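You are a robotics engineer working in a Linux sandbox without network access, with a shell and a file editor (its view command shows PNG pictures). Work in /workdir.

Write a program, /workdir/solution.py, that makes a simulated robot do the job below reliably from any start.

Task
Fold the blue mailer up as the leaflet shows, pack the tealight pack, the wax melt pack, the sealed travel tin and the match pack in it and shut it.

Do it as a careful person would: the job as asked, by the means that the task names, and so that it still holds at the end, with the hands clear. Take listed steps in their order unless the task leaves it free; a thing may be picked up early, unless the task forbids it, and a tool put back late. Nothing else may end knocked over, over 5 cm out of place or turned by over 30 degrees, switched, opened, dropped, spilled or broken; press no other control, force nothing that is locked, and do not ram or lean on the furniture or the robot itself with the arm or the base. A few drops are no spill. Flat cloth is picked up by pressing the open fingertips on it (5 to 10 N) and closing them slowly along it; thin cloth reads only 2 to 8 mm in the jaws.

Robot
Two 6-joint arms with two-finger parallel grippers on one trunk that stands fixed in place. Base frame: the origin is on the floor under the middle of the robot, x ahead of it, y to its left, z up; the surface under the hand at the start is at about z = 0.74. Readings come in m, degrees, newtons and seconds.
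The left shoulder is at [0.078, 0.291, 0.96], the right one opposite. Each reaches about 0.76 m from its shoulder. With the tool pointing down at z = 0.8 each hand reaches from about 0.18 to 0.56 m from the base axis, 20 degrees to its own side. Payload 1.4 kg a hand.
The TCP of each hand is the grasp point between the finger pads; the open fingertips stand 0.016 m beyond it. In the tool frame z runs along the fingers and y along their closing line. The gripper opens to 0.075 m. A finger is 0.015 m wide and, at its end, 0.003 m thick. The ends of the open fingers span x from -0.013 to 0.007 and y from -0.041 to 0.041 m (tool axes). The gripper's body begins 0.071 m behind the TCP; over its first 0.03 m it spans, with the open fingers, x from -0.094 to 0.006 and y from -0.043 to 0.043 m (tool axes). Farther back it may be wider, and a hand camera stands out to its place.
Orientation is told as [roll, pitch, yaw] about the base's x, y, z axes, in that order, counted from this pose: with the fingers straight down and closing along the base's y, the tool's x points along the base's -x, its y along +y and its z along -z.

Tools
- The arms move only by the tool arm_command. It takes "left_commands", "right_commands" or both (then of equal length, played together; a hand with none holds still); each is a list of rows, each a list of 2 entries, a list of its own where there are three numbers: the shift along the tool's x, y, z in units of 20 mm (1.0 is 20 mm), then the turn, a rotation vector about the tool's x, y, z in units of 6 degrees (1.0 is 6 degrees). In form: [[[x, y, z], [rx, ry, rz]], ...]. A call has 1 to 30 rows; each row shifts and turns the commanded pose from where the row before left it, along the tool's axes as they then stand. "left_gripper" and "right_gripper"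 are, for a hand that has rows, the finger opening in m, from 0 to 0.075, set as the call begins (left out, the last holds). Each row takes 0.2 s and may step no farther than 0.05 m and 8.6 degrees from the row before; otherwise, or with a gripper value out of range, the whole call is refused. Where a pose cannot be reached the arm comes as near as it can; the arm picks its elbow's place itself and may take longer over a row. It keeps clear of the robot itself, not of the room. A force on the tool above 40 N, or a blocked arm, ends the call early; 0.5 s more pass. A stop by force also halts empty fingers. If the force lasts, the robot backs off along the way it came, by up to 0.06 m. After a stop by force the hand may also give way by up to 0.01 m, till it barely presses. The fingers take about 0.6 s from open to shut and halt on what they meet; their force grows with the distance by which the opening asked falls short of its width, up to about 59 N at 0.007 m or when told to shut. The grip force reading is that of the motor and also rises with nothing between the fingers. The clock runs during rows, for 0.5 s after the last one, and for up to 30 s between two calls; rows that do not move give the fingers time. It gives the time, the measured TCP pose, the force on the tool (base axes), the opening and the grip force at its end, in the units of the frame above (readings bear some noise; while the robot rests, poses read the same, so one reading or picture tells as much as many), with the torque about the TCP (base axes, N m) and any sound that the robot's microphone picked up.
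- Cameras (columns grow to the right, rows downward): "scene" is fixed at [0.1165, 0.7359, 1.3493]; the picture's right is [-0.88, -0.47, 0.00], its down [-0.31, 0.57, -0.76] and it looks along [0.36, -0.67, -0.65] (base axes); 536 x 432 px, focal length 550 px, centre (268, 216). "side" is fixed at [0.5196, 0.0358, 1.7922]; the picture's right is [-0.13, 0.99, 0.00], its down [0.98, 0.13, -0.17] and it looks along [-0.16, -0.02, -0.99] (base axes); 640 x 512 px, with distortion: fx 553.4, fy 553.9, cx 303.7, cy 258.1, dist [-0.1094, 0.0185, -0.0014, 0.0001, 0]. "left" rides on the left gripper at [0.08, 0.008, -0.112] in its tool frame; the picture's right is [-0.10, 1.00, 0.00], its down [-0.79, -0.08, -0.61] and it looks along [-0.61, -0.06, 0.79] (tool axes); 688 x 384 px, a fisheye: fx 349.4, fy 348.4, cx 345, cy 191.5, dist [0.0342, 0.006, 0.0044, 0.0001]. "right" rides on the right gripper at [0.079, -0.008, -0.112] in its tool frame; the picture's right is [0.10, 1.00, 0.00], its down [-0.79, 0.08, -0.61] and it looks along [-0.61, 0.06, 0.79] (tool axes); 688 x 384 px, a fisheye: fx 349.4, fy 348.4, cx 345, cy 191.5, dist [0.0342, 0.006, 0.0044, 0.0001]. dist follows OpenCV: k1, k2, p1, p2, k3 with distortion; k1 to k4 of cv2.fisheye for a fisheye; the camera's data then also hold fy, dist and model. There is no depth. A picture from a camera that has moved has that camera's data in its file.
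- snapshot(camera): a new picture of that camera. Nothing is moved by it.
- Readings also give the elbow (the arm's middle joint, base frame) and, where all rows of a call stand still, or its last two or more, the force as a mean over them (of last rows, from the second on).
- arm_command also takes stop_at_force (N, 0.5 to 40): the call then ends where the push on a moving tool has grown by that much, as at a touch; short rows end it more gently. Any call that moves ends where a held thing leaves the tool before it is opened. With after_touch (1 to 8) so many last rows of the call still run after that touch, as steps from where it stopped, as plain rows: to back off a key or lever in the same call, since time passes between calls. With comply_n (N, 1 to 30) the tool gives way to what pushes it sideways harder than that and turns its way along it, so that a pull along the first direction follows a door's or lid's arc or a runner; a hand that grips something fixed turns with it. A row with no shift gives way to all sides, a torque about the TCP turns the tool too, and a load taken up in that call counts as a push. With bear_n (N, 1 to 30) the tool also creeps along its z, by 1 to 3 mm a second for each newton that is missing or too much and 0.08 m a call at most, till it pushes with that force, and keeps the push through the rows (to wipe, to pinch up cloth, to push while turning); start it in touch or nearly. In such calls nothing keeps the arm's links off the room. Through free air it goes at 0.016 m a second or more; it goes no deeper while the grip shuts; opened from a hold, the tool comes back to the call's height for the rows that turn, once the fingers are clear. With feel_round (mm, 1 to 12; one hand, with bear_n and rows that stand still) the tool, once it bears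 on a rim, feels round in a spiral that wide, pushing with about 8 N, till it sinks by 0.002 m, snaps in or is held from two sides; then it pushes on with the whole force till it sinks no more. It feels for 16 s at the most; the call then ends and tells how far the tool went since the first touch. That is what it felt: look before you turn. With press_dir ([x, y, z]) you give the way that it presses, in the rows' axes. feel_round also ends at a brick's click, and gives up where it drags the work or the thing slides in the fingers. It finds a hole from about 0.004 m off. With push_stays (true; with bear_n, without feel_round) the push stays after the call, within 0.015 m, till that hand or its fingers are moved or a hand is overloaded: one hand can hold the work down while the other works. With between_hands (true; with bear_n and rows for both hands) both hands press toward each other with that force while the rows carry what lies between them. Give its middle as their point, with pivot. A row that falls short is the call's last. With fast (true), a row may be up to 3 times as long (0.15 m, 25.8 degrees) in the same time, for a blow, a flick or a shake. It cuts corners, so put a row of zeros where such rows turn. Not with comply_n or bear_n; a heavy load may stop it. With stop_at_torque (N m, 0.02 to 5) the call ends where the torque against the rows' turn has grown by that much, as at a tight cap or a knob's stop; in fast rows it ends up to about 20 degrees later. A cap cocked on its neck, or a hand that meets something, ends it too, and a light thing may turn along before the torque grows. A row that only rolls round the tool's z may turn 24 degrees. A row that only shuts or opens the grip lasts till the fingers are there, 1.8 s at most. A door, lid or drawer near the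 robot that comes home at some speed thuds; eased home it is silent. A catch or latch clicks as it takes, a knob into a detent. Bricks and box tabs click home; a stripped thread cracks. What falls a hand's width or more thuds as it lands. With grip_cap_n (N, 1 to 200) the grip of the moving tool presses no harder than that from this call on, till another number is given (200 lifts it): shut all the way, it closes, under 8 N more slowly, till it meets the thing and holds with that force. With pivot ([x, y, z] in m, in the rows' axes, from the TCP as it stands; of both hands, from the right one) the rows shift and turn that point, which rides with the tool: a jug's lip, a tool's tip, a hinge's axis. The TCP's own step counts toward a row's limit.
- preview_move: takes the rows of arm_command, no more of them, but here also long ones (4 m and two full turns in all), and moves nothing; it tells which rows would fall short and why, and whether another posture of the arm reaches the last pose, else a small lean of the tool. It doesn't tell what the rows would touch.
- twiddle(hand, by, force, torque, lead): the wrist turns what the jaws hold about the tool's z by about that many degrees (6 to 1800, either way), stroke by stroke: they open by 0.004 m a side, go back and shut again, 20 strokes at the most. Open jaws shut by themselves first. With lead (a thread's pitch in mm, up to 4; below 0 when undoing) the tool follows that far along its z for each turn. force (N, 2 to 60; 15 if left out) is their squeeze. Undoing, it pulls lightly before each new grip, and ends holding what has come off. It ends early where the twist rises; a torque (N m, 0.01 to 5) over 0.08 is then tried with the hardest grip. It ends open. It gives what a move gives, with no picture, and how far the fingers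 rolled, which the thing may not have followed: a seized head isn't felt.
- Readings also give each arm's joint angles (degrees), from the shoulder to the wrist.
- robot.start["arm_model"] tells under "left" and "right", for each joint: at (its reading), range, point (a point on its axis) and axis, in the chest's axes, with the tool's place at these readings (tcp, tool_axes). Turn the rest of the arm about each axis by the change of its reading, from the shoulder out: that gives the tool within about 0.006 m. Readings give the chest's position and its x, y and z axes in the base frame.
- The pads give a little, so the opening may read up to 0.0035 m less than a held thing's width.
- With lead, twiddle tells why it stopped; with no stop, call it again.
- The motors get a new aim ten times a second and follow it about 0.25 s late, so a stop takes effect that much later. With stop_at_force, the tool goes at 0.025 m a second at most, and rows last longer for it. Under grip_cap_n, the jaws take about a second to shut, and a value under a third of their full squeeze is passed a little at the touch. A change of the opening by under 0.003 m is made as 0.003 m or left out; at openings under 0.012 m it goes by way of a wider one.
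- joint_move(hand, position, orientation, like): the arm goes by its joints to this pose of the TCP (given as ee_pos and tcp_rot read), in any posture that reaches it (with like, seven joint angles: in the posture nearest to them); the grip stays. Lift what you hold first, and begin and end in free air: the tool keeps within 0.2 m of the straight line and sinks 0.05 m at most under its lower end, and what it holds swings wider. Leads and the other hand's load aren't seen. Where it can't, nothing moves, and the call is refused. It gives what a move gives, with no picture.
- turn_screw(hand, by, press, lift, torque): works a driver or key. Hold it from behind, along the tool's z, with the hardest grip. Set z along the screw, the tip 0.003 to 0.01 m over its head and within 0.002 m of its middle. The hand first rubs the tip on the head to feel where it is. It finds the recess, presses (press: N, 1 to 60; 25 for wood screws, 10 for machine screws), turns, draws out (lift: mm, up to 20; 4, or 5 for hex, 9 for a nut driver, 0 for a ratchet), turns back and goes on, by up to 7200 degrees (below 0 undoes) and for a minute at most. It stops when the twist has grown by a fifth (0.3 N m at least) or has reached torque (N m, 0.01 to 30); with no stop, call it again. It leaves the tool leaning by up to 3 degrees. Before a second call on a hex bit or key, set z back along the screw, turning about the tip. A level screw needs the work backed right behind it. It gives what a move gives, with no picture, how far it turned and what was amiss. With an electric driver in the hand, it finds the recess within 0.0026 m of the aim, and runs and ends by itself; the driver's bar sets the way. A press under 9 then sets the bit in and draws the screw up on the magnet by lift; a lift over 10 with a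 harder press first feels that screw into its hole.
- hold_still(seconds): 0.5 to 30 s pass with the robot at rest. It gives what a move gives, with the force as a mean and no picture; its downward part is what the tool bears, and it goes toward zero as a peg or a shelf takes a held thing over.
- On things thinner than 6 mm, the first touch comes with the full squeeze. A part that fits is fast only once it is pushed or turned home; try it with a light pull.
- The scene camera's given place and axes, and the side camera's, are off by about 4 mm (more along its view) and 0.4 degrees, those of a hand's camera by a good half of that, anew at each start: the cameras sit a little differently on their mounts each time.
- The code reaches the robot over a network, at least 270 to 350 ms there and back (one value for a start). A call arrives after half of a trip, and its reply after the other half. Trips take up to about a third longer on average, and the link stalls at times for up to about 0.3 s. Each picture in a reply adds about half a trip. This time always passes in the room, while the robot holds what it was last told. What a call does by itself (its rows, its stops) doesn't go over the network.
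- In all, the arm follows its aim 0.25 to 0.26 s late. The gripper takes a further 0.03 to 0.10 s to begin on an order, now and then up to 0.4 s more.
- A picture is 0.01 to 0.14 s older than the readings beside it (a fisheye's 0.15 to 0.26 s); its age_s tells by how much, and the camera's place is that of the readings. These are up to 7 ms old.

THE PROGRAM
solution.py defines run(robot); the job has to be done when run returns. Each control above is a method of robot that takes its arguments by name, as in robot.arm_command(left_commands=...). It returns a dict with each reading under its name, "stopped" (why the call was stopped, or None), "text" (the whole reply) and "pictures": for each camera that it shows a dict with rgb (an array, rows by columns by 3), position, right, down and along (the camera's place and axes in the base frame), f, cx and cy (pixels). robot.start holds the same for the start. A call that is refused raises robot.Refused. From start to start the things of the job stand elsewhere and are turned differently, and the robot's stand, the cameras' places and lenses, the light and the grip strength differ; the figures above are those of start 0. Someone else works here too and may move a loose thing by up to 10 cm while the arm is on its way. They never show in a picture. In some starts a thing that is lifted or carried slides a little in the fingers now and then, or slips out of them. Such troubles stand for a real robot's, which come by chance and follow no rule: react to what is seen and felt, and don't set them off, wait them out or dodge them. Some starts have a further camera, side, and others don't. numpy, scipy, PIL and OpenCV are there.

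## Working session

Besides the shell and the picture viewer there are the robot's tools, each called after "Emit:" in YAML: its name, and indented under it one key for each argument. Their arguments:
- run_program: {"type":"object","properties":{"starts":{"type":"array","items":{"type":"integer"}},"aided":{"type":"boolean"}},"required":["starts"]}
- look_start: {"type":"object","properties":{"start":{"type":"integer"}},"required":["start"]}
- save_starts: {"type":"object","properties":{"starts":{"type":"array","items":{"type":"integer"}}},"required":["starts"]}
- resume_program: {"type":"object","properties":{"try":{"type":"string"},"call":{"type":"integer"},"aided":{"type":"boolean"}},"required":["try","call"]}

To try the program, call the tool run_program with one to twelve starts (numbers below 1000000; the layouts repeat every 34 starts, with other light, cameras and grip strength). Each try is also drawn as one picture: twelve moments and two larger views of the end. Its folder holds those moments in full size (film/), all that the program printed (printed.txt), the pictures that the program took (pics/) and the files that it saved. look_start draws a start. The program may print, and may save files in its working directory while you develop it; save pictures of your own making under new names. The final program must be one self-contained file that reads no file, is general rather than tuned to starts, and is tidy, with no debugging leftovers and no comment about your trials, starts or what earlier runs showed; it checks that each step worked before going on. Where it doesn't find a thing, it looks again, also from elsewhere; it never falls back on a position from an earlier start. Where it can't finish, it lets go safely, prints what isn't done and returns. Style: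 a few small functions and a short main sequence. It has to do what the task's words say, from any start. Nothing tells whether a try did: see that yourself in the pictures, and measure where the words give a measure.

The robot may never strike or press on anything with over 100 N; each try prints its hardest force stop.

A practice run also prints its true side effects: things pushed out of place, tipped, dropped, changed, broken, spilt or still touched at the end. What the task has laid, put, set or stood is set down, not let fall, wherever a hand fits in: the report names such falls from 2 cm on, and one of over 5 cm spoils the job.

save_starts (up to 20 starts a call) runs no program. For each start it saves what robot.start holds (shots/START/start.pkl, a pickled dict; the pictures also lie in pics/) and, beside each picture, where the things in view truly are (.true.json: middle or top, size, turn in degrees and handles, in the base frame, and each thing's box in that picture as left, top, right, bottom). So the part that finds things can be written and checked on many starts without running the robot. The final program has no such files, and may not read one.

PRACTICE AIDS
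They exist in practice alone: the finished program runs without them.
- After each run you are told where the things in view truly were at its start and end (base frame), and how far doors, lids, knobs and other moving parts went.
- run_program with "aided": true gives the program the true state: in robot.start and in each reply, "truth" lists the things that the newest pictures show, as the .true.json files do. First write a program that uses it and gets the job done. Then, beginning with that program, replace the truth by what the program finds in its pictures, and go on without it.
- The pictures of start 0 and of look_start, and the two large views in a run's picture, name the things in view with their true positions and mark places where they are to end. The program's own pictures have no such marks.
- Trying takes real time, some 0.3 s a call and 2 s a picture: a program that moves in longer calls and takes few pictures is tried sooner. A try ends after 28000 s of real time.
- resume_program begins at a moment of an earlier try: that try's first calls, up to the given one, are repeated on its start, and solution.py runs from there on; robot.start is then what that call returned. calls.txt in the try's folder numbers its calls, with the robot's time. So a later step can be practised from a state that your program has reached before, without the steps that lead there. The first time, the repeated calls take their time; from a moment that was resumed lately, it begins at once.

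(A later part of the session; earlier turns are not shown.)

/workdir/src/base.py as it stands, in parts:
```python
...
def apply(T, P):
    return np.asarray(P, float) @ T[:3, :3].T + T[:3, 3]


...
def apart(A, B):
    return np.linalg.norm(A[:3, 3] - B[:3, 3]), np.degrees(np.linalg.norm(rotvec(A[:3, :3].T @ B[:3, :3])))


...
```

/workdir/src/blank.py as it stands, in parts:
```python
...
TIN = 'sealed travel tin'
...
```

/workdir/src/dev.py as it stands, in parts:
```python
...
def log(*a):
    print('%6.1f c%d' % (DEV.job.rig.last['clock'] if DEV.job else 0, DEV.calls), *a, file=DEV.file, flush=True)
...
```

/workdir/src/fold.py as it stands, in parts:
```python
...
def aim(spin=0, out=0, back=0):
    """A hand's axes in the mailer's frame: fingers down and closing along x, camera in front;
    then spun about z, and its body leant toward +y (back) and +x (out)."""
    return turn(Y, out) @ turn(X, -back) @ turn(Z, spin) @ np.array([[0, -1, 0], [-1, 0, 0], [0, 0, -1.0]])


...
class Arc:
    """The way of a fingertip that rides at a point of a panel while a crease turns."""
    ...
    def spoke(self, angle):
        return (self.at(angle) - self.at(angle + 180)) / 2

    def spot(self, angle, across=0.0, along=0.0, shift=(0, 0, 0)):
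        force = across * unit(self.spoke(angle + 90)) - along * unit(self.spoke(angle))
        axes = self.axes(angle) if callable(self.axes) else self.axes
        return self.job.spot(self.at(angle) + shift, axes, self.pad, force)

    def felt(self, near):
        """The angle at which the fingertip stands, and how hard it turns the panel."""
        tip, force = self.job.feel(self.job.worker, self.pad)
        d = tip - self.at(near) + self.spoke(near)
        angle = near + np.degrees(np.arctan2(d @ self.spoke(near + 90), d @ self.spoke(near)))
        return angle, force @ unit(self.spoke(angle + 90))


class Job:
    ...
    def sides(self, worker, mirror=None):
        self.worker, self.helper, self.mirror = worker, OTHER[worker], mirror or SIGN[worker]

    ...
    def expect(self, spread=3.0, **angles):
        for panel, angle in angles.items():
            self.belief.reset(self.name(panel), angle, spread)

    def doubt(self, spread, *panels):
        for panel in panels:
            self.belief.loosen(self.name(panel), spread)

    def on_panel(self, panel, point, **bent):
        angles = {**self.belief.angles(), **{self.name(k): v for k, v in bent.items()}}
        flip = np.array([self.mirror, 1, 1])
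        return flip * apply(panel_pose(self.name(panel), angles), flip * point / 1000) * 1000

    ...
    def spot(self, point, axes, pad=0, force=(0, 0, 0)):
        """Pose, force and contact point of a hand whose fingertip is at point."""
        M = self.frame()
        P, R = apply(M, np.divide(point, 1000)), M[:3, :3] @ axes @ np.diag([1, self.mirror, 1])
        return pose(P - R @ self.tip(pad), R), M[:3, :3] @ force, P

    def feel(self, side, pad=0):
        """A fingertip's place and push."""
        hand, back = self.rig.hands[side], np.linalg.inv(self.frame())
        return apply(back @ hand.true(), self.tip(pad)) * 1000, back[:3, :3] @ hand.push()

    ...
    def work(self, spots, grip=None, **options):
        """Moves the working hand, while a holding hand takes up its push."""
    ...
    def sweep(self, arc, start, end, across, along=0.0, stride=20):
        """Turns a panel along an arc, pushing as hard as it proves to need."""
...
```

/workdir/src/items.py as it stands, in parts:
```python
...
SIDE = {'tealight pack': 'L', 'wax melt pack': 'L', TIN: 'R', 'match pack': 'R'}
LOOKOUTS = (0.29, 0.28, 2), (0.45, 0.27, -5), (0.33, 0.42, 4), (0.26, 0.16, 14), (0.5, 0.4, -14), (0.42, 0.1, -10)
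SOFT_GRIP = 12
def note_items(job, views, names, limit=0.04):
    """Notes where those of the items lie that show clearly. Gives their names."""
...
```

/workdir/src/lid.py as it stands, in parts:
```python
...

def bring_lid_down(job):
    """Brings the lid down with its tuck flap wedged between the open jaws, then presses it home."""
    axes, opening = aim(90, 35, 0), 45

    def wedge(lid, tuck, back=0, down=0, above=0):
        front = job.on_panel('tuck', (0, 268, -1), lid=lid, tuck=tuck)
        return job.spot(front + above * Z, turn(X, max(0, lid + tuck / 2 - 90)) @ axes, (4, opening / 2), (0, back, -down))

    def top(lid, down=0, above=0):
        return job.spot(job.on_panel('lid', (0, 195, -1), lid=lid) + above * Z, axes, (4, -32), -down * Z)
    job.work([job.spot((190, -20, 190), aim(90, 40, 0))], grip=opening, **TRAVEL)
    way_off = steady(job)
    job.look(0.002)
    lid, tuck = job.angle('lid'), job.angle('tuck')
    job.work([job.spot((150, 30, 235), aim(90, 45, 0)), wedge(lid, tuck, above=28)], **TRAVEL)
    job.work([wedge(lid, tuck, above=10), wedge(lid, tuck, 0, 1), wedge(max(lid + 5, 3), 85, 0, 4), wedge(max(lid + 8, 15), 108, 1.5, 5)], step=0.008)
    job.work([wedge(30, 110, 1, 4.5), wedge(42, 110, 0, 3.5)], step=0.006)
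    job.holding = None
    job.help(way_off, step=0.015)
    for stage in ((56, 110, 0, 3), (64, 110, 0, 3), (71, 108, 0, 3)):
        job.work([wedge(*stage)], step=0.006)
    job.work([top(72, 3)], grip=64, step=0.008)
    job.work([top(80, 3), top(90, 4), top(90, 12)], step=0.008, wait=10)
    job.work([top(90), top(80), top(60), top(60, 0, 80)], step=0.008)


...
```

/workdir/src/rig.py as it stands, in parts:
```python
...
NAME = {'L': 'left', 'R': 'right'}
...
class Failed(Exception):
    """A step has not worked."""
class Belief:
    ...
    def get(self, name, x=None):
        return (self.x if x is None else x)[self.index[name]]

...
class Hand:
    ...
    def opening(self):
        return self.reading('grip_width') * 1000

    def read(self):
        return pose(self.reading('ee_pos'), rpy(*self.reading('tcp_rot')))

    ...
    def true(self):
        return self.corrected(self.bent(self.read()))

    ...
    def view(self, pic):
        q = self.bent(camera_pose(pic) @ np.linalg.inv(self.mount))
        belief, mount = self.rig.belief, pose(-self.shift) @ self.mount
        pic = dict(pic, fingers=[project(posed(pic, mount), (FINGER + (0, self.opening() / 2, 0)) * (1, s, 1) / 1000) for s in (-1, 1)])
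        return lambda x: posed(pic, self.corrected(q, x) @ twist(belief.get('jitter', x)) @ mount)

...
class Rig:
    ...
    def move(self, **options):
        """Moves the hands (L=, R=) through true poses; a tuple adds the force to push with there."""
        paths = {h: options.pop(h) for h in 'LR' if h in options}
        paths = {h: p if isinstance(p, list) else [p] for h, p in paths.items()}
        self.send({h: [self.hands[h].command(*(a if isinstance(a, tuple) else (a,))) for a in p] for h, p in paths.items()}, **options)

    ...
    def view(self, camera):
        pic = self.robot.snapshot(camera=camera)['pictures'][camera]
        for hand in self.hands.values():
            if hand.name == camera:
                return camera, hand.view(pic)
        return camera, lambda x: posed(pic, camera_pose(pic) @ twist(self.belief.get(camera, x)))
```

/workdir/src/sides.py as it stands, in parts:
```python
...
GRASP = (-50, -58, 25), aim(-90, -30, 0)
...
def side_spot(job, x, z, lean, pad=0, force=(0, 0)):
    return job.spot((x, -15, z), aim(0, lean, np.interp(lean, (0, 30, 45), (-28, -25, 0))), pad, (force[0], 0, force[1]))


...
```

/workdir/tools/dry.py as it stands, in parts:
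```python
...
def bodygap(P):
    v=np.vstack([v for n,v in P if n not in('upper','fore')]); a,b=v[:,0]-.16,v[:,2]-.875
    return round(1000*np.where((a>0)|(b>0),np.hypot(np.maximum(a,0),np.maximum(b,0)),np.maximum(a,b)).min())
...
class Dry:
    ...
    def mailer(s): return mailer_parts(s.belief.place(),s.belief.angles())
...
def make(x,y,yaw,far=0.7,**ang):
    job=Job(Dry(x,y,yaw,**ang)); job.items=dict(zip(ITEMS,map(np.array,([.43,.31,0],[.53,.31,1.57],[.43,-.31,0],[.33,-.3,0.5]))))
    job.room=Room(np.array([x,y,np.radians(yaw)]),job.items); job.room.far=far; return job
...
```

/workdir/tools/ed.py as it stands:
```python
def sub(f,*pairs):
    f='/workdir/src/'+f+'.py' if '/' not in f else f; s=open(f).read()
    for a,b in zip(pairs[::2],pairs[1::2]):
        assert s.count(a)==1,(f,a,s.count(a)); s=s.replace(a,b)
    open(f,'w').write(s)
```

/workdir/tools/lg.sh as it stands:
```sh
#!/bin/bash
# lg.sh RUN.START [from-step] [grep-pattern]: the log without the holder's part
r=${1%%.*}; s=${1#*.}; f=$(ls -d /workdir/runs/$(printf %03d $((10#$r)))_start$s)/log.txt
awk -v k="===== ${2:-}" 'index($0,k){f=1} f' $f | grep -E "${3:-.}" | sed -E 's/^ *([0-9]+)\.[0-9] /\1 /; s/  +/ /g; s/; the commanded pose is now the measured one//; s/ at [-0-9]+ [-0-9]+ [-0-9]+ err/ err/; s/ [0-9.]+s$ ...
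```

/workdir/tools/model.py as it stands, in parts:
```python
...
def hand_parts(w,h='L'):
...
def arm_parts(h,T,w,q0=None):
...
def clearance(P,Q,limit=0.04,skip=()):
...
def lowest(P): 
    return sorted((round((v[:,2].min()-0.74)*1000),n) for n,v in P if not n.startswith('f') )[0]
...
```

View /workdir/view/a.png

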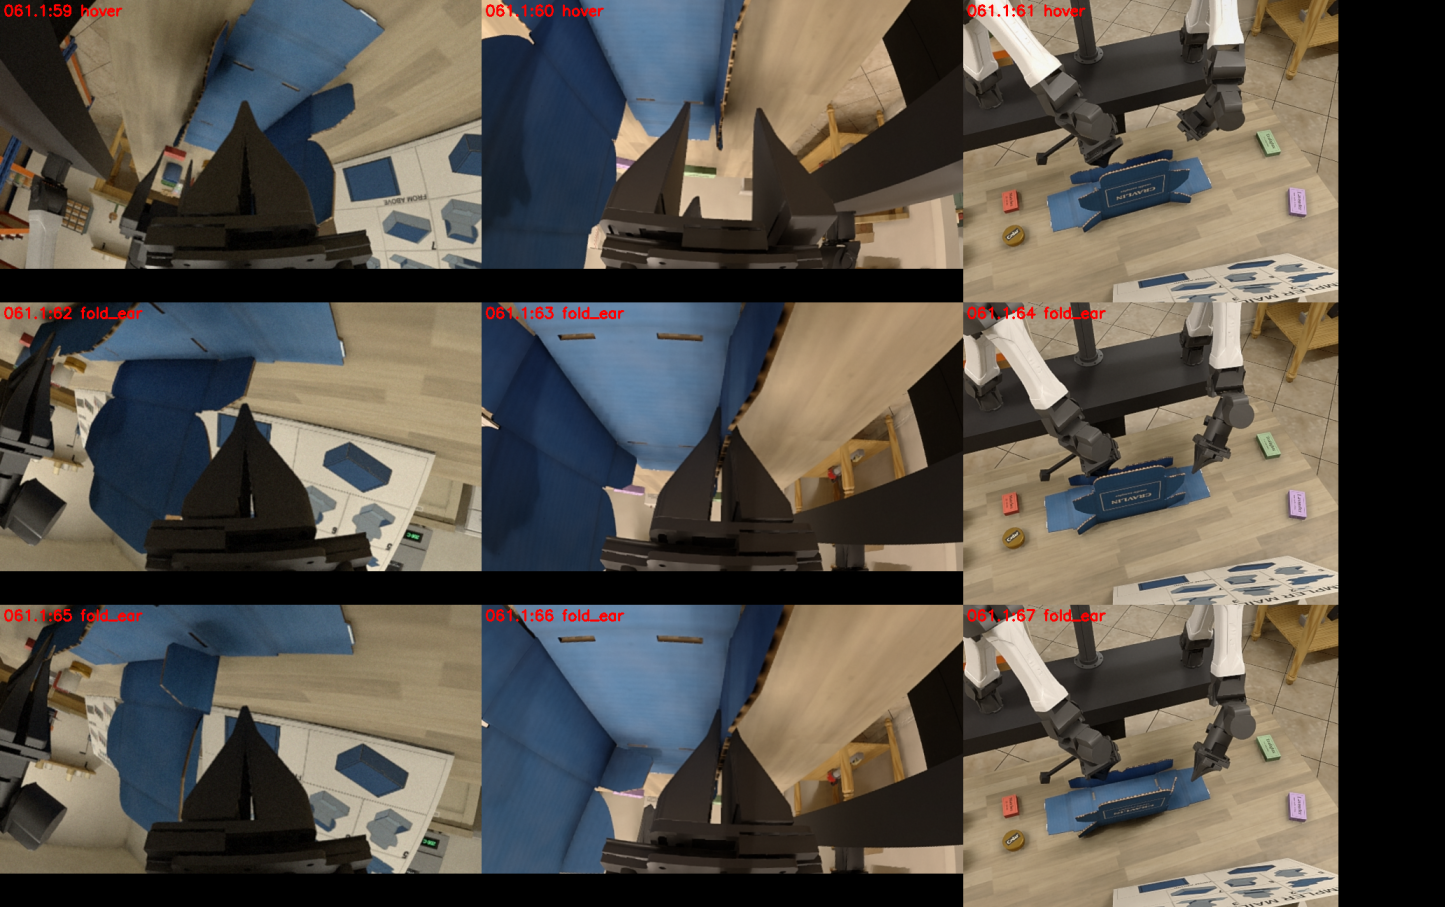

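```bash
cd /workdir && cat > /tmp/ears.py <<'E'
import re,glob,sys
for d in sorted(glob.glob('/workdir/runs/%s_start*'%sys.argv[1])):
    L=open(d+'/log.txt').read().split('\n'); out=[];cur=''; ang={}
    for i,l in enumerate(L):
        for k,b,t in re.findall(r'(\w+)=(-?\d+)\((-?\d+)\)',l): ang[k]=int(t)
        m=re.search(r'felt bear (\d+)>([-\d.]+)',l)
        if m:
            p=L[i-1]; segs=[s for s in p.split('|')[1:] if 'w0.0' in s or ' w0.' in s or 'w-0' in s]
            s=segs[0].split() if segs else ['?']*12
            if not cur: cur='%s back%s lid%s:'%(s[0],ang.get('back'),ang.get('lid'))
            cur+=' [%s>%.0f z%s e%s,%s,%s]'%(m[1],float(m[2]),s[3],s[5],s[6],s[7])
        if cur and 'LOOK' in l: out.append(cur+' => '+' '.join(re.findall(r'(?:bear|wing)\w=\S+',l))); cur=''
    print(d[-10:]); [print('   ',o[:230]) for o in out]
E
python3 /tmp/ears.py 061; cat tools/model.py | head -80
```

```text
061_start0
    R back88 lid0: [10>23 z11 e-0,-11,-6] [70>66 z17 e2,2,-2] [130>127 z18 e2,-1,-1] [145>138 z15 e5,-4,-3] [145>139 z16 e4,-3,-2] [145>146 z19 e-0,1,1] => bearR=97(99)
    L back75 lid0: [10>23 z13 e-0,-10,-3] [70>67 z20 e2,2,1] [130>134 z26 e-2,3,7] [145>165 z37 e-11,13,19] => bearL=85(98)
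061_start1
    L back86 lid-1: [10>24 z9 e-0,-12,-8] [70>38 z11 e29,11,-8] [102>114 z23 e-9,1,4] [145>137 z15 e6,-2,-3] [145>143 z18 e2,-0,-0] [145>144 z18 e2,0,-0] => bearL=19(16) wingL=0(11)
    L back86 lid-1: [10>27 z8 e-0,-14,-8] [70>42 z16 e21,11,-3] [107>89 z17 e13,6,-2] [145>152 z23 e-2,5,4] => bearL=97(99) wingL=0(58)
    R back86 lid-1: [10>25 z11 e-1,-12,-5] [70>64 z18 e4,2,-1] [130>127 z20 e2,-0,1] [145>142 z19 e4,0,1] [145>145 z21 e1,1,3] => bearR=99(99)
61_start10
    L back86 lid-1: [10>27 z10 e-4,-13,-7] [70>66 z16 e3,1,-2] [130>127 z19 e1,-2,-0] [145>148 z22 e-3,1,3] => bearL=94(99)
    R back76 lid-1: [10>26 z10 e-2,-12,-7] [70>64 z17 e3,4,-1] [129>124 z19 e3,-2,0] [145>156 z28 e-8,6,10] => bearR=99(99)
61_start14
    R back85 lid-1: [10>25 z11 e-2,-12,-6] [70>62 z18 e6,3,-1] [127>126 z21 e0,-0,2] [145>154 z28 e-4,7,10] => bearR=96(99)
    L back85 lid-1: [10>23 z12 e-1,-10,-5] [70>64 z19 e4,3,0] [128>126 z20 e2,-0,1] [145>152 z25 e-4,5,7] => bearL=96(99)
61_start16
    L back85 lid-1: [10>25 z13 e-4,-11,-4] [70>69 z19 e0,2,-0] [130>131 z21 e-2,-2,2] [145>151 z24 e-5,2,6] => bearL=103(99)
    R back75 lid-1: [10>24 z10 e-2,-11,-6] [70>66 z16 e2,3,-3] [130>125 z17 e3,-3,-2] [145>143 z17 e0,-2,-1] [145>138 z14 e4,-4,-4] [145>138 z14 e3,-5,-4] [145>140 z15 e1,-5,-4] [145>137 z13 e3,-6,-5] [145>137 z13 e3,-6,-5] [145>137 z
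61_start18
    R back84 lid0: [10>23 z9 e-1,-11,-7] [70>66 z17 e2,3,-1] [130>129 z16 e2,1,-2] [145>131 z9 e8,-8,-10] [145>128 z8 e10,-10,-10] [145>133 z10 e7,-6,-8] [145>132 z10 e8,-6,-8] [145>132 z10 e8,-7,-9] [145>131 z9 e8,-8,-9] [145>128 z8 
    L back73 lid0: [10>24 z13 e-0,-11,-3] [70>67 z19 e1,2,-0] [130>130 z22 e-1,-1,3] [145>165 z34 e-10,13,15] => bearL=105(99)
061_start2
61_start24
    R back86 lid0: [10>22 z11 e-0,-10,-5] [70>65 z17 e2,3,-2] [130>123 z16 e5,-1,-2] [145>145 z19 e1,1,1] => bearR=97(99)
    L back76 lid0: [10>23 z11 e-2,-10,-5] [70>67 z18 e1,3,-1] [130>125 z19 e5,1,0] [145>151 z24 e-0,6,5] => bearL=104(97)
61_start26
    L back36 lid70: [10>30 z11 e-2,-16,-5] [70>67 z16 e2,2,-3] [130>123 z17 e4,-3,-2] [145>152 z24 e-3,5,5] => bearL=-3(-2)
    L back36 lid70: [10>31 z11 e-2,-17,-6] [70>67 z17 e2,0,-2] [130>125 z17 e4,-2,-2] [145>141 z19 e3,-1,1] [145>155 z25 e-3,8,7] => 
    L back36 lid70: [10>31 z11 e-3,-17,-6] [70>67 z17 e2,1,-2] [130>126 z18 e3,-2,-1] [145>143 z18 e1,-1,0] [145>145 z19 e1,1,1] => bearL=3(-2)
    L back36 lid70: [10>31 z11 e-2,-17,-5] [70>68 z17 e2,-0,-2] [130>125 z20 e3,-2,1] [145>160 z30 e-6,10,12] => 
    L back36 lid70: [10>30 z11 e-1,-16,-5] [70>67 z16 e2,0,-3] [130>125 z18 e3,-2,-0] [145>150 z23 e-1,4,4] => 
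    L back36 lid70: [10>31 z12 e-2,-16,-4] [70>67 z16 e2,1,-3] [130>126 z17 e2,-2,-2] [145>143 z18 e2,-1,-0] [145>145 z19 e0,1,1] => 
    L back36 lid70: [10>33 z11 e-4,-17,-5] [70>66 z17 e3,1,-2] [130>128 z20 e2,-1,1] [145>148 z22 e-1,2,4] => 
    L back36 lid70: [10>30 z11 e-1,-17,-5] [70>67 z19 e2,2,0] [130>127 z20 e2,-2,2] [145>156 z27 e-5,7,9] => 
061_start5
    L back84 lid0: [10>23 z11 e-1,-11,-5] [70>65 z18 e3,2,-1] [130>128 z22 e2,1,3] [145>154 z27 e-3,7,9] => bearL=107(99)
    R back71 lid0: [10>21 z10 e-2,-9,-6] [70>68 z17 e0,2,-2] [130>126 z17 e3,-2,-1] [145>146 z20 e1,1,1] => bearL=107(99) bearR=102(98)
061_start7
    L back81 lid1: [10>22 z11 e-4,-9,-6] [70>66 z17 e1,3,-2] [130>126 z17 e2,-2,-2] [145>144 z17 e0,-2,-1] => bearL=106(99)
    R back68 lid1: [10>20 z12 e0,-8,-5] [70>63 z18 e3,5,-1] [128>122 z20 e4,-1,1] [145>162 z30 e-5,13,12] => bearL=107(99) bearR=106(98)
061_start9
import sys; sys.path.insert(0,'/workdir/tools'); sys.path.insert(0,'/workdir/src')
from kins import *
from blank import *
from scipy.spatial import ConvexHull, cKDTree
def boxv(x,y,z): return np.array([[a,b,c] for a in x for b in y for c in z],float)
def cyl(a,b,r,n=10):
    a,b=np.array(a,float),np.array(b,float); d=unit(b-a); u=unit(np.cross(d,[.3,.5,.8])); v=np.cross(d,u)
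    return np.array([p+r*(np.cos(t)*u+np.sin(t)*v) for p in (a,b) for t in np.arange(n)*2*np.pi/n])
SECT=[(16,-6,2.5),(-10,-31,7.5),(-30,-50,15),(-50,-70,26),(-58,-78,29),(-72,-80,29)]
def hand_parts(w,h='L'):
    w=w*1000; P=[]
    for s in (-1,1):
        for (z0,x0,t0),(z1,x1,t1) in zip(SECT,SECT[1:]):
            P.append(('f%+d'%s,np.vstack([boxv((x0,7),(s*w/2,s*(w/2+t0)),(z0,)),boxv((x1,7),(s*w/2,s*(w/2+t1)),(z1,))])))
    P.append(('rail',boxv((-94,7),(-45,45),(-100,-71))))
    P.append(('motor',cyl((-44,0,-100),(-44,0,-170),30)))
    y=8 if h=='L' else -8
    P.append(('rod',cyl((-15,0,-128),(85,y,-121),5,6)))
    P.append(('cam',boxv((-12,12),(-12,12),(-12,12))@turn([0,1,0],37).T+[87,y,-121]))
    return [(n,v/1000) for n,v in P]
def arm_parts(h,T,w,q0=None):
    K=KIN[h]; q,m=K.ik(T,q0); F,pts,ax=K.fk(q)
    P=[(n,apply(T,v)) for n,v in hand_parts(w,h)]
    wc=apply(T,[-0.044,0,-0.166])
    P.append(('j6',cyl(wc-0.03*unit(pts[4]-wc),pts[4]+0.04*unit(pts[4]-wc),0.033)))
    P.append(('j5',cyl(pts[3]-0.038*ax[3],pts[3]+0.038*ax[3],0.035)))
    P.append(('j56',cyl(pts[3],pts[4],0.033)))
    P.append(('fore',cyl(pts[2],pts[3],0.038)))
    P.append(('upper',cyl(pts[1],pts[2],0.042)))
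    return P,q,m
def mailer_parts(M,ang):
    Ps=panel_poses(ang); out=[]
    for n,(_,_,_,o) in PANELS.items():
        v=np.array([[x/1000,y/1000,z] for x,y in o for z in (0,CARD)])
        out.append((n,apply(M@Ps[n],v)))
    return out
def gjk(A,B):
    # distance between convex hulls (Gilbert's algorithm with small QP)
    from scipy.optimize import nnls
    S=[A[0]-B[0]]; v=S[0]
    for _ in range(30):
        p=A[np.argmin(A@v)]-B[np.argmax(B@v)]
        if v@v-v@p<1e-9+1e-3*(v@v): break
        S.append(p); W=np.array(S)
        l,_=nnls(np.vstack([W.T*100,np.ones(len(W))*10]),[0,0,0,10]); l/=l.sum()
        v=l@W; S=[s for s,k in zip(S,l) if k>1e-9]
        if v@v<1e-10: return 0.0
    return float(np.linalg.norm(v))
def clearance(P,Q,limit=0.04,skip=()):
    out={}
    for n,a in P:
        lo,hi=a.min(0),a.max(0)
        for m,b in Q:
            if (n,m) in skip: continue
            if np.linalg.norm(np.maximum(0,np.maximum(lo-b.max(0),b.min(0)-hi)))>limit: continue
            d=gjk(a,b)
            if d<limit: out[n,m]=min(out.get((n,m),1),d)
    return sorted((round(d*1000),k[0],k[1]) for k,d in out.items())
def lowest(P): 
    return sorted((round((v[:,2].min()-0.74)*1000),n) for n,v in P if not n.startswith('f') )[0]
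def render(groups,view,centre,scale=1400,size=(520,440)):
    az,el=np.radians(view); d=np.array([np.cos(el)*np.cos(az),np.cos(el)*np.sin(az),-np.sin(el)])
    r=np.array([np.sin(az),-np.cos(az),0]); dn=np.cross(d,r); B=np.array([r,dn,d])
    W,H=size; img=np.full((H,W,3),235,np.uint8); zb=np.full((H,W),9.,np.float32)
    for parts,col in groups:
        for n,v in parts:
            try: hull=ConvexHull(v)
            except Exception: continue
            c=(v-centre)@B.T; uv=c[:,:2]*scale+[W/2,H/2]
            for tri,eq in zip(hull.simplices,hull.equations):
                nn=B@eq[:3]
                if nn[2]>-1e-3: continue
                t=uv[tri]; x0,y0=np.maximum(np.floor(t.min(0)).astype(int),0); x1,y1=np.minimum(np.ceil(t.max(0)).astype(int)+1,[W,H])
                if x1<=x0 or y1<=y0: continue
                m=np.zeros((y1-y0,x1-x0),np.uint8); cv2.fillConvexPoly(m,np.round((t-[x0,y0])*16).astype(np.int32),1,shift=4)
                X,Y=np.meshgrid(np.arange(x0,x1),np.arange(y0,y1))
                z=c[tri[0],2]-(nn[0]*(X-t[0,0])+nn[1]*(Y-t[0,1]))/scale/nn[2]
                z=np.clip(z,c[tri,2].min(),c[tri,2].max())
                k=(m>0)&(z<zb[y0:y1,x0:x1]); zb[y0:y1,x0:x1][k]=z[k]
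                img[y0:y1,x0:x1][k]=np.array(col)*(0.55+0.45*abs(nn@unit([.4,.5,.75])))
```

```bash
cd /workdir && cat > /tmp/e1.py <<'E'
import sys; sys.path.insert(0,'/workdir/tools')
from dry import *
def ev(lean,knots,back,x=0.392,side='L',verbose=True,pt=(134,74,-5)):
    job=make(x,0,-90,front=88,back=back,lid=0); job.sides(side)
    arc=Arc(job,'bear',pt,lambda a: aim(*(np.interp(a,knots,v) for v in lean)),back=86)
    H=arm_parts(job.helper,job.spot(*GRASP)[0],0.002)[0]; o=[]
    for a in (-50,-25,0,10,25,40,55,70,85,100,120,145,170):
        job.expect(bear=min(a,150)); G=job.rig.mailer(); T=arc.spot(a)[0]
        P,q,m=arm_parts(side,T,0)
        c={}
        for d,p,g in clearance(P,G,0.05):
            g=g.rstrip('LR'); c.setdefault(g,(d,p))
        lr=clearance(P,H,0.06)[:1]
        o.append('%4d ik%d body%d low%d LR%s '%(a,m,bodygap(P),lowest(P)[0],lr and lr[0][0])+' '.join('%s=%d(%s)'%(g,*c[g]) for g in ('wing','lid','fear','front','back','bear') if g in c))
    print('\n'.join(o))
if __name__=='__main__':
    ev(((0,30,90),(43,40,36),(-10,-30,-20)),(10,60,100),87)
    print(); ev(((0,15,90),(50,48,36),(-15,-32,-20)),(10,60,110),87)
E
python3 /tmp/e1.py
```

```text
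 -50 ik48 body205 low44 LR[] wing=14(rail) back=37(f-1) bear=0(f+1)
 -25 ik47 body192 low45 LR[] wing=21(rail) back=38(f-1) bear=0(f+1)
   0 ik47 body174 low46 LR[] wing=29(rail) back=41(f-1) bear=0(f+1)
  10 ik47 body166 low47 LR[] wing=31(rail) back=42(f-1) bear=0(f+1)
  25 ik50 body144 low48 LR[] wing=26(rail) back=41(f-1) bear=0(f+1)
  40 ik47 body127 low51 LR[] wing=14(rail) back=39(f-1) bear=0(f-1)
  55 ik39 body114 low37 LR[] wing=17(rail) lid=49(f-1) fear=46(f-1) back=38(f-1) bear=1(f-1)
  70 ik37 body124 low36 LR[] wing=16(rail) lid=45(f+1) fear=31(rail) front=45(rail) back=37(f+1) bear=2(f-1)
  85 ik39 body137 low46 LR[] wing=12(rail) lid=31(rail) fear=22(rail) front=39(rail) back=37(f+1) bear=0(f+1)
 100 ik41 body137 low60 LR[] wing=35(rail) lid=37(rail) fear=19(rail) front=33(rail) back=40(f+1) bear=0(f+1)
 120 ik43 body138 low59 LR50 wing=31(rail) lid=33(rail) fear=16(rail) front=25(rail) back=37(f+1) bear=0(f+1)
 145 ik48 body146 low59 LR36 wing=20(rail) lid=21(rail) fear=21(rail) front=23(rail) back=26(f+1) bear=0(f+1)
 170 ik53 body159 low57 LR28 wing=3(rail) lid=4(rail) fear=35(rail) front=35(rail) back=10(f+1) bear=0(f+1)

 -50 ik42 body196 low32 LR[] wing=19(rail) back=37(f-1) bear=0(f+1)
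 -25 ik41 body182 low33 LR[] wing=32(rail) back=38(f-1) bear=0(f+1)
   0 ik41 body164 low34 LR[] wing=41(rail) back=41(f-1) bear=0(f+1)
  10 ik41 body157 low34 LR[] wing=43(rail) back=41(f-1) bear=0(f+1)
  25 ik44 body137 low35 LR[] wing=43(rail) back=42(f-1) bear=0(f+1)
  40 ik43 body119 low35 LR[] wing=38(f-1) back=40(f-1) bear=0(f+1)
  55 ik36 body105 low31 LR[] wing=30(f-1) fear=50(f-1) back=39(f-1) bear=0(f-1)
  70 ik35 body108 low24 LR[] wing=27(f-1) lid=48(f-1) fear=35(f-1) back=38(f+1) bear=1(f-1)
  85 ik37 body129 low31 LR[] wing=11(rail) lid=41(f+1) fear=25(f-1) front=39(rail) back=36(f+1) bear=0(f-1)
 100 ik40 body134 low46 LR[] wing=20(rail) lid=22(rail) fear=18(rail) front=33(rail) back=39(f+1) bear=0(f+1)
 120 ik43 body138 low59 LR50 wing=31(rail) lid=33(rail) fear=16(rail) front=25(rail) back=37(f+1) bear=0(f+1)
 145 ik48 body146 low59 LR36 wing=20(rail) lid=21(rail) fear=21(rail) front=23(rail) back=26(f+1) bear=0(f+1)
 170 ik53 body159 low57 LR28 wing=3(rail) lid=4(rail) fear=35(rail) front=35(rail) back=10(f+1) bear=0(f+1)
```

```bash
cd /workdir && cat > /tmp/e2.py <<'E'
import sys; sys.path.insert(0,'/workdir/tools')
from dry import *
job=make(0.392,0,-90,front=88,back=88,lid=0); job.sides('L')
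def score(a,l):
    arc=Arc(job,'bear',(134,74,-5),aim(*l),back=86); job.expect(bear=min(a,150)); G=[g for g in job.rig.mailer() if g[0] in('wingL','fearL','lid','front')]
    T=arc.spot(a)[0]; P=[(n,apply(T,v)) for n,v in hand_parts(0,'L')]
    c={}
    for d,p,g in clearance(P,G,0.045): c.setdefault(g,d)
    return c.get('wingL',45),min(c.get('fearL',45),c.get('front',45)),lowest(P)[0]
for a,spins in ((-50,(-15,0)),(-20,(-15,0,15)),(10,(0,15)),(40,(0,15,30,45)),(55,(15,30,45,60)),(70,(30,45,60,75)),(85,(45,60,75,90)),(100,(75,90))):
    R=[]
    for s in spins:
        r=[(score(a,(s,o,b)),(s,o,b)) for o in (30,36,42,48) for b in (-10,-20,-30,-38)]
        r.sort(key=lambda x:-min(x[0][0],x[0][1]+10,x[0][2]+2)); R+=r[:2]
    print(a,' '.join('%s%s'%(l,c) for c,l in R).replace(', ',','),flush=True)
E
python3 /tmp/e2.py
```

```text
-50 (-15,48,-10)(30,45,29) (-15,42,-10)(25,45,42) (0,48,-10)(21,45,36) (0,48,-20)(15,45,33)
-20 (-15,48,-10)(33,45,30) (-15,48,-20)(31,45,34) (0,48,-10)(31,45,37) (0,48,-20)(31,45,34) (15,48,-10)(30,45,39) (15,48,-20)(28,45,37)
10 (0,48,-10)(39,45,39) (0,48,-20)(41,45,36) (15,48,-20)(35,45,38) (15,48,-10)(34,45,40)
40 (0,48,-20)(40,45,37) (0,42,-38)(41,44,36) (15,48,-30)(32,45,30) (15,48,-20)(30,45,40) (30,36,-38)(23,34,23) (30,48,-30)(23,45,18) (45,36,-38)(23,25,23) (45,42,-30)(20,40,24)
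55 (15,48,-30)(28,45,30) (15,36,-38)(25,38,30) (30,36,-38)(29,29,24) (30,30,-38)(24,28,33) (45,36,-38)(27,19,24) (45,42,-30)(22,33,25) (60,36,-38)(24,12,25) (60,30,-38)(21,11,37)
70 (30,30,-38)(27,25,34) (30,36,-38)(31,24,25) (45,36,-38)(28,17,24) (45,30,-38)(22,17,35) (60,30,-38)(27,10,38) (60,36,-38)(27,10,26) (75,30,-30)(26,17,57) (75,36,-30)(26,17,43)
85 (45,36,-38)(26,14,24) (45,30,-38)(21,15,35) (60,30,-38)(31,9,38) (60,36,-38)(31,9,26) (75,30,-30)(30,14,57) (75,36,-30)(30,12,43) (90,30,-20)(32,25,73) (90,36,-20)(32,24,60)
100 (75,30,-30)(33,13,57) (75,36,-30)(32,11,43) (90,30,-20)(33,20,73) (90,36,-20)(33,19,60)
```

```bash
cd /workdir && for s in 16 0 24 5; do echo "== $s"; W=150 tools/lg.sh 061.$s shut_lid | grep -v 'stops so far' | grep -E 'bring_lid|LOOK|PEEK' | sed -E 's/bring_lid_down/b/' | head -16; done
```

```text
== 16
856 c493 b | L 188 -19 191 e -2 1 1 F 0.3 -0.2 -0.1 w44.9
859 c497 #153 LOOK hover n428 ag0.95 err -3 -1 0
864 c501 #156 LOOK b n408 ag0.95 err -4 -1 1
869 c502 b | L -8 58 231 e -5 -1 5 F 0.1 0.2 -0.8 w44.9 | R -81 -46 62 e -3 -0 2 F 2.7 0.4 -7.5 w0.0
873 c503 b | L -3 26 153 e 0 3 -2 F -0.0 2.2 -4.4 w45.0 | R -81 -46 62 e -3 0 2 F 2.4 -0.4 -9.2 w0.0
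876 c504 b | L -3 -2 125 e 0 10 5 F -1.1 -0.1 -4.3 w45.4 | R -81 -46 62 e -3 -0 2 F 2.3 0.4 -7.9 w0.0
879 c505 b | R -168 -46 90 e -0 0 -0 F -0.5 -0.7 0.4 w0.0
881 c506 b | L -4 -23 101 e -0 1 1 F -0.8 0.1 -3.1 w45.4
883 c507 b | L -4 -32 87 e -0 -2 -2 F -0.7 0.6 -3.0 w45.4
884 c508 b | L -3 -35 77 e 0 -2 0 F -1.3 2.1 -4.4 w45.4
886 c509 b | L -4 -41 90 e -1 3 1 F -0.1 -1.3 -2.4 w64.5
891 c510 b | L -0 -55 61 e 3 -5 -5 F -0.3 -1.5 -10.4 w64.3
897 c511 b | L -7 -39 181 e -4 -2 -3 F 0.9 -0.1 1.6 w64.3
901 c516 #160 LOOK shut_lid n614 ag0.97 err -3 -1 0 front=93(89) lid=93(91) tuck=83(89)
901 c519 #163 PEEK end at 394 9 268 front=93(89) back=89(91) lid=93(91) tuck=83(89) outerL=90(90) topL=80(80) innerL=99(99) fearL=90(?) bearL=90(?) wi
== 0
814 c486 b | L 191 -18 190 e 1 2 -0 F 0.1 -0.3 0.1 w45.2
817 c490 #144 LOOK hover n439 ag0.94 err 3 2 0
821 c494 #147 LOOK b n406 ag0.93 err 3 2 1
826 c495 b | L -0 55 228 e 3 -1 2 F -0.1 -0.2 -0.7 w45.2 | R -79 -49 61 e -1 -3 1 F 1.1 0.3 -7.3 w0.0
829 c496 b | L 2 25 151 e 5 2 -4 F -0.2 1.5 -4.2 w45.5 | R -79 -49 62 e -1 -3 2 F 0.6 -0.8 -9.0 w0.0
832 c497 b | L 2 -1 124 e 6 12 4 F -1.3 -0.7 -4.5 w45.4 | R -79 -49 61 e -1 -3 1 F 0.1 -0.2 -7.8 w0.0
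835 c498 b | R -166 -50 90 e 2 -4 -0 F -2.3 -0.6 1.1 w0.0
837 c499 b | L 2 -22 101 e 5 4 1 F -0.9 -0.1 -3.7 w45.4
839 c500 b | L 2 -29 88 e 5 1 0 F -1.1 1.2 -4.6 w45.4
840 c501 b | L 2 -32 78 e 6 2 1 F -1.7 2.3 -5.9 w45.5
842 c502 b | L 2 -40 89 e 5 5 0 F -1.1 -1.5 -3.2 w64.5
847 c503 b | L 4 -50 61 e 8 0 -5 F -0.4 -2.6 -10.6 w64.5
853 c504 b | L -2 -39 179 e 2 -1 -5 F 0.7 -0.4 1.5 w64.5
857 c509 #151 LOOK shut_lid n535 ag0.96 err 3 2 1 lid=89(91) tuck=81(89)
857 c512 #154 PEEK end at 400 2 270 front=90(89) back=89(91) lid=89(91) tuck=81(89) outerL=89(90) topL=80(80) innerL=99(99) fearL=90(?) bearL=90(?) wi
== 24
851 c474 b | L 193 -18 193 e 3 2 3 F -1.1 0.2 -1.7 w45.4
854 c478 #146 LOOK hover n411 ag0.95 err -5 -1 -1 wingR=86(92)
858 c482 #149 LOOK b n391 ag0.95 err -6 -1 -0 wingR=86(92)
863 c483 b | L -1 52 228 e 3 -2 3 F 0.0 -0.2 -0.7 w45.4 | R -80 -43 62 e -1 3 2 F 0.2 -0.9 -7.9 w0.0
867 c484 b | L -0 24 150 e 3 -0 -5 F 0.1 1.7 -3.7 w45.4 | R -79 -43 62 e -1 3 2 F -0.6 -2.0 -9.8 w0.0
870 c485 b | L 2 -4 121 e 5 7 0 F -0.4 -0.7 -3.3 w45.4 | R -79 -43 62 e -1 3 2 F -0.7 -1.3 -8.3 w0.0
873 c486 b | R -168 -48 88 e 1 -1 -2 F -2.2 -1.6 1.0 w0.0
875 c487 b | L 1 -18 104 e 4 6 2 F -0.7 -0.3 -3.4 w45.4
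876 c488 b | L 0 -26 91 e 4 3 2 F -1.3 0.9 -4.6 w45.4
878 c489 b | L 2 -30 82 e 5 3 4 F -2.4 3.1 -6.7 w45.4
880 c490 b | L -4 -15 115 e -0 29 25 F -3.7 -2.5 -9.3 w63.4
885 c491 b | L 0 -41 66 e 3 8 -0 F -0.2 -3.1 -10.9 w62.4
891 c492 b | L -2 -37 182 e 1 -1 -2 F -0.0 0.1 0.6 w62.1
895 c497 #153 LOOK shut_lid n556 ag0.96 err -6 -1 0
895 c498 #154 PEEK failed err -6 -1 0 front=92(?) back=88(?) lid=55(?) tuck=59(?) outerL=90(90) topL=80(80) innerL=99(99) fearL=90(?) bearL=90(?) wing
914 c510 #158 LOOK regain n590 ag0.97 err -5 -1 0
== 5
793 c467 b | L 193 -20 190 e 3 -0 -0 F 0.1 0.0 -0.3 w45.4
796 c471 #148 LOOK hover n439 ag0.94 err -8 2 0
800 c475 #151 LOOK b n425 ag0.94 err -9 3 0
804 c476 b | L -3 53 229 e 0 -2 3 F 0.1 -0.5 -0.5 w45.4 | R -82 -43 61 e -4 3 1 F 5.3 2.0 -6.9 w0.0
808 c477 b | L -0 23 151 e 3 1 -4 F 0.3 1.8 -4.0 w45.4 | R -82 -43 61 e -3 3 1 F 3.5 0.1 -9.0 w0.0
811 c478 b | L -1 -9 122 e 2 4 2 F -0.8 0.1 -4.1 w45.2 | R -82 -43 61 e -3 3 1 F 3.1 0.5 -7.6 w0.0
814 c479 b | R -168 -44 93 e 0 2 3 F 1.5 1.4 -1.2 w0.0
816 c480 b | L -0 -25 100 e 3 1 -0 F -0.2 0.6 -3.3 w45.2
817 c481 b | L -0 -31 86 e 3 -1 -2 F -0.0 0.5 -3.1 w45.2
819 c482 b | L -1 -35 77 e 2 -1 0 F -1.6 2.0 -5.1 w45.2
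821 c483 b | L 1 -42 88 e 4 3 -1 F -0.4 -1.2 -2.5 w64.3
826 c484 b | L -2 -49 72 e 1 1 7 F -2.8 -0.7 -15.5 w64.1
832 c485 b | L -2 -40 178 e 1 -2 -5 F 1.0 -0.6 1.8 w64.1
835 c490 #155 LOOK shut_lid n546 ag0.97 err -9 2 0 lid=83(82) tuck=87(97)
835 c493 #158 PEEK end at 397 3 269 front=91(90) back=89(?) lid=83(82) tuck=87(97) outerL=89(90) topL=80(80) innerL=99(99) fearL=90(?) bearL=90(?) win
```

```bash
cd /workdir
python3 - <<'E'
import sys; sys.path.insert(0,'/workdir/tools')
from ed import sub
sub('rig',"call[NAME[side] + '_gripper'] = grip[side] / 1000","call[NAME[side] + '_gripper'] = float(np.clip(grip[side] / 1000, 0, 0.075))")
sub('items',"""    for x, y, pitch in LOOKOUTS:
        sides = sorted({SIDE[name] for name in missing})
""","""    for x, y, pitch in LOOKOUTS:
        if not missing:
            return
        sides = sorted({SIDE[name] for name in missing})
""","""        if not missing:
            return
    seen = note_items(job, [job.rig.view(camera)""","""    seen = missing and note_items(job, [job.rig.view(camera)""",
"""    job.rig.move(**{side: T}, grip={side: 0}, grip_cap_n=SOFT_GRIP, wait=7)
""","""    if apart(job.rig.hands[side].true(), T)[0] > 0.016:
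        raise Failed('the hand does not get down to the %s' % name)
    job.rig.move(**{side: T}, grip={side: 0}, grip_cap_n=SOFT_GRIP, wait=7)
""")
sub('fold',"""            reached, across = arc.felt(aimed)
""","""            reached, felt = arc.felt(aimed)
            across = min(26, max(felt, across + 0.2 * np.radians(aimed - reached) * np.linalg.norm(arc.spoke(aimed))))
""","([T], min(75, hand.opening() + 18))","([T], hand.opening() + 18)")
sub('walls','''    """Slides the closed fingers in under the lid and pushes the back wall over."""''','''    """Slides the closed fingers in under the lid and swings it up, then pushes the back wall itself over."""
    def axes(angle):
        return aim(-90, 0, np.interp(angle, (50, 100, 150), (62, 50, 35)))''',
"(62, 'lid', 215, 15), (72, 'lid', 160, 9)]","(62, 'lid', 215, 15), (72, 'lid', 170, 10)]",
"""    arc = Arc(job, 'back', (0, 106, -2), lambda a: aim(-90, 0, np.interp(a, (100, 150), (50, 35))))
    for _ in range(3):
        job.work([arc.spot(64, 0.5), arc.spot(80, 2.5)], step=0.015)
        if np.hypot(*job.feel(job.worker)[0][1:] - (59, 0)) < 66:
            break
    else:
        raise Failed('the finger does not get down to the back wall')
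    job.sweep(arc, 80, 150, 3, stride=18)
""","""    by_lid, arc = Arc(job, 'back', (0, 160, -2), axes, 'lid', lid=bend + 9), Arc(job, 'back', (0, 105, -2), axes)
    job.sweep(by_lid, 72, 115, 1.5, stride=22)
    job.work([by_lid.spot(a) for a in (100, 80, 60, 40)] + [arc.spot(42)], step=0.015)
    job.sweep(arc, 42, 150, 1.5, stride=18)
""")
sub('sides',"""        lean = (0, 30, 90), (43, 40, 36), (-10, -30, -20)
        arc, start, end = Arc(job, ear, (134, 74, -5), lambda a: aim(*(np.interp(a, (10, 60, 100), v) for v in lean)), back=86), -50, 170
""","""        knots, leans = (-20, 10, 40, 55, 70, 85, 100), ((-10, 0, 5, 28, 55, 85, 90), (47, 47, 43, 34, 32, 32, 36), (-10, -15, -32, -38, -35, -22, -20))
        arc, start, end = Arc(job, ear, (134, 74, -5), lambda a: aim(*(np.interp(a, knots, v) for v in leans)), back=86), -50, 170
""","job.sweep(arc, start, 145, 2, stride=60)","job.sweep(arc, start, 145, 1.2, stride=60)",
"""    job.expect(25, **{ear: 92})
""","""    job.expect(25, **{ear: 92})
    job.doubt(8, 'wing')
""",
"""    job.work([side_spot(job, *stage, 23, (0, -3)) for stage in ((55, 63, 28), (53, 50, 15), (52, 38, 5), (52, 30, 0))], step=0.008)
""","""    job.expect(8, outer=85, top=30, inner=30)
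    if job.feel(job.worker, 23)[0][0] > job.on_panel('inner', (190, 0, -2), outer=90, top=37, inner=37)[0] + 28:
        raise Failed('a side flap does not roll over')
    job.work([side_spot(job, *stage, 23, (0, -3)) for stage in ((55, 63, 28), (53, 50, 15), (52, 38, 5), (52, 30, 0))], step=0.008)
""")
sub('pack',"BERTHS = {'tealight pack': (31, -19, 4), 'wax melt pack': (33, 31, -15), TIN: (44, -18, 4), 'match pack': (42, 33, -15)}",
"BERTHS = {'tealight pack': (31, 30, -15), 'wax melt pack': (33, -19, 4), TIN: (44, 26, -15), 'match pack': (42, -23, 4)}")
E
for s in 16 0 24 5 10 18 14 7; do W=150 tools/lg.sh 061.$s fold_sides roll_side | sed -n '5p;11p' | sed -E 's/.*roll_side//' | tr '\n' ' '; echo; done; W=150 tools/lg.sh 061.7 fold_flaps 'felt tuck' | head -24 | tr '\n' ' '
```

```text
 | L -50 -59 29 e 1 -2 4 F 2.0 1.0 -21.3 w2.2 | R 159 -16 68 e -6 -1 -1 F 1.0 -0.5 2.8 w0.0  | L 184 -18 7 e -1 -3 -3 F 0.8 0.1 1.3 w0.0 
 | L 161 -16 73 e -4 -1 4 F -0.8 -0.1 0.9 w0.0 | R -54 -55 29 e -3 1 4 F 0.7 0.2 -21.0 w2.1  | R 186 -18 6 e 1 -3 -4 F 0.7 -0.0 1.3 w0.0 
 | L 160 -15 72 e -5 0 3 F -0.6 -0.2 1.2 w0.0 | R -51 -56 26 e 0 2 1 F 2.0 0.4 -18.7 w2.2  | R 187 -15 5 e 2 0 -5 F 0.7 -0.1 1.0 w0.0 
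 | L -53 -58 27 e -2 -3 2 F 2.0 1.1 -20.1 w2.2 | R 160 -16 69 e -5 -1 -0 F -0.2 0.2 1.8 w0.0  | L 188 -17 7 e 3 -2 -3 F -0.3 0.4 0.1 w0.0 
 | L -53 -62 23 e -3 -4 -2 F 0.8 1.2 -18.4 w2.2 | R 159 -14 70 e -6 1 1 F 0.4 -0.2 2.0 w0.0  | L 188 -18 5 e 3 -3 -5 F 0.9 -0.6 1.5 w0.0 
 | L 159 -16 74 e -6 -1 5 F -0.4 -0.3 1.2 w0.0 | R -52 -57 25 e -2 -1 0 F 2.1 0.8 -18.9 w2.2  | R 188 -17 4 e 3 -2 -6 F 0.7 -0.1 1.3 w0.0 
 | L 161 -16 69 e -4 -1 -0 F -0.3 0.2 1.8 w0.0 | R -53 -57 27 e -2 -1 2 F 2.2 1.8 -20.1 w2.3  | R 189 -17 7 e 4 -2 -3 F -0.3 0.5 -0.1 w0.0 
 | L -50 -56 28 e -1 1 3 F 2.7 -0.2 -19.5 w2.2 | R 162 -14 71 e -3 1 2 F -1.7 0.5 0.6 w0.0  | L 182 -14 7 e -3 1 -3 F 1.8 -0.5 1.5 w0.0 
727 c408 felt tuck 0>8.4 T3.2 728 c409 felt tuck 15>11.2 T2.8 729 c410 felt tuck 30>16.5 T2.8 730 c411 felt tuck 37>19.0 T3.1 732 c412 felt tuck 39>21.0 T3.2 733 c413 felt tuck 41>20.3 T3.3 734 c414 felt tuck 40>21.4 T3.7 735 c415 felt tuck 41>23.2 T3.8 736 c416 felt tuck 43>22.7 T4.0 737 c417 felt tuck 43>23.9 T4.2 738 c418 felt tuck 44>25.2 T4.5 739 c419 felt tuck 45>27.5 T4.4 740 c420 felt tuck 47>27.0 T4.6 741 c421 felt tuck 47>28.9 T4.8 742 c422 felt tuck 49>30.7 T4.7 743 c423 felt tuck 51>32.0 T4.5 744 c424 felt tuck 52>34.4 T4.8 745 c425 felt tuck 54>36.1 T4.9 746 c426 felt tuck 56>40.2 T4.9 747 c427 felt tuck 60>49.6 T4.8 748 c428 felt tuck 70>58.0 T5.1 749 c429 felt tuck 78>74.1 T5.3 
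```

```bash
cd /workdir && for s in 16 0 24 5 10 18 14 7 1; do grep -A3 'LOOK fold_sides/roll_side' runs/061_start$s/log.txt | grep -v LOOK | grep -oE '[LR] [-0-9]+ [-0-9]+ [-0-9]+ e [-0-9]+ [-0-9]+ [-0-9]+ F [-0-9. ]+w(4|3)[0-9]' | sed -E 's/ F.*//' | tr '\n' '|'; echo; done; cat /tmp/d7.py | head -30
```

```text
R 81 -18 65 e 1 -3 -1|R 73 -16 29 e -2 -1 -1|R 80 -16 25 e 1 -1 1|L 79 -18 68 e -0 -3 2|L 73 -16 32 e -2 -1 2|L 80 -17 29 e 1 -2 5|
L 82 -15 70 e 2 -0 4|L 71 -14 34 e -4 1 4|L 79 -13 30 e -0 2 6|R 81 -20 65 e 2 -5 -1|R 73 -19 28 e -2 -4 -2|R 80 -19 25 e 1 -4 1|
L 80 -15 68 e 1 0 2|L 73 -13 30 e -2 2 0|R 81 -15 66 e 2 0 -0|R 73 -13 32 e -2 2 2|R 79 -13 28 e 0 2 4|
R 80 -15 67 e 0 -0 1|R 70 -16 30 e -5 -1 0|R 77 -15 28 e -2 -0 4|L 81 -19 69 e 1 -4 4|L 72 -17 33 e -3 -2 3|L 79 -17 30 e 0 -2 6|
R 81 -16 66 e 1 -1 -0|R 71 -16 31 e -4 -1 1|R 80 -15 27 e 1 -0 3|L 83 -16 64 e 3 -1 -2|L 74 -16 28 e -1 -1 -2|L 81 -15 25 e 2 0 1|
L 76 -17 70 e -4 -2 4|L 70 -16 32 e -5 -1 2|L 76 -15 30 e -3 0 6|R 84 -16 63 e 5 -1 -3|R 73 -16 29 e -2 -1 -1|R 81 -15 27 e 2 0 3|
L 81 -16 68 e 2 -1 2|L 70 -15 32 e -5 -0 2|R 82 -16 69 e 3 -1 3|R 74 -15 31 e -1 -0 1|R 79 -15 30 e 0 0 6|
R 85 -16 69 e 6 -1 3|R 71 -16 32 e -4 -1 2|R 78 -15 29 e -1 -0 5|L 80 -16 67 e 1 -1 1|L 72 -14 31 e -3 1 1|L 80 -14 28 e 1 1 4|
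R 82 -17 65 e 2 -2 -1|R 72 -15 30 e -3 -0 -0|R 80 -15 27 e 1 0 3|L 119 -3 64 e 39 12 -2|L 111 4 71 e 36 19 41|L 103 4 69 e 24 19 45|L 83 -15 69 e 3 -0 4|
import sys; sys.path.insert(0,'/workdir/tools')
from dry import *
S=dict(front=90,back=88,lid=-3,tuck=60,**{k+s:v for s in 'LR' for k,v in dict(outer=90,top=80,inner=99,fear=90,bear=90,wing=92).items()})
job=make(0.392,0,-90,**S); job.rig.draw={5}; job.sides('L')
bring_lid_down(job); out(3,0.7)
job.sides('L'); T=job.spot(np.array([-78,-46,60.]),aim(0,-70,0))[0]; P=arm_parts('R',T,0)[0]
for lid in (30,42,50,56):
    print(lid,clearance(P,[p for p in mailer_parts(job.belief.place(),{**job.belief.angles(),'lid':lid,'tuck':110}) if p[0] in('lid','tuck','wingL','wingR')],0.03)[:3])
print(arm_parts('R',T,0)[2], commanded('R',job.spot(np.array([-78,-46,60.]),aim(0,-70,0),force=-7*Z))[1])
```

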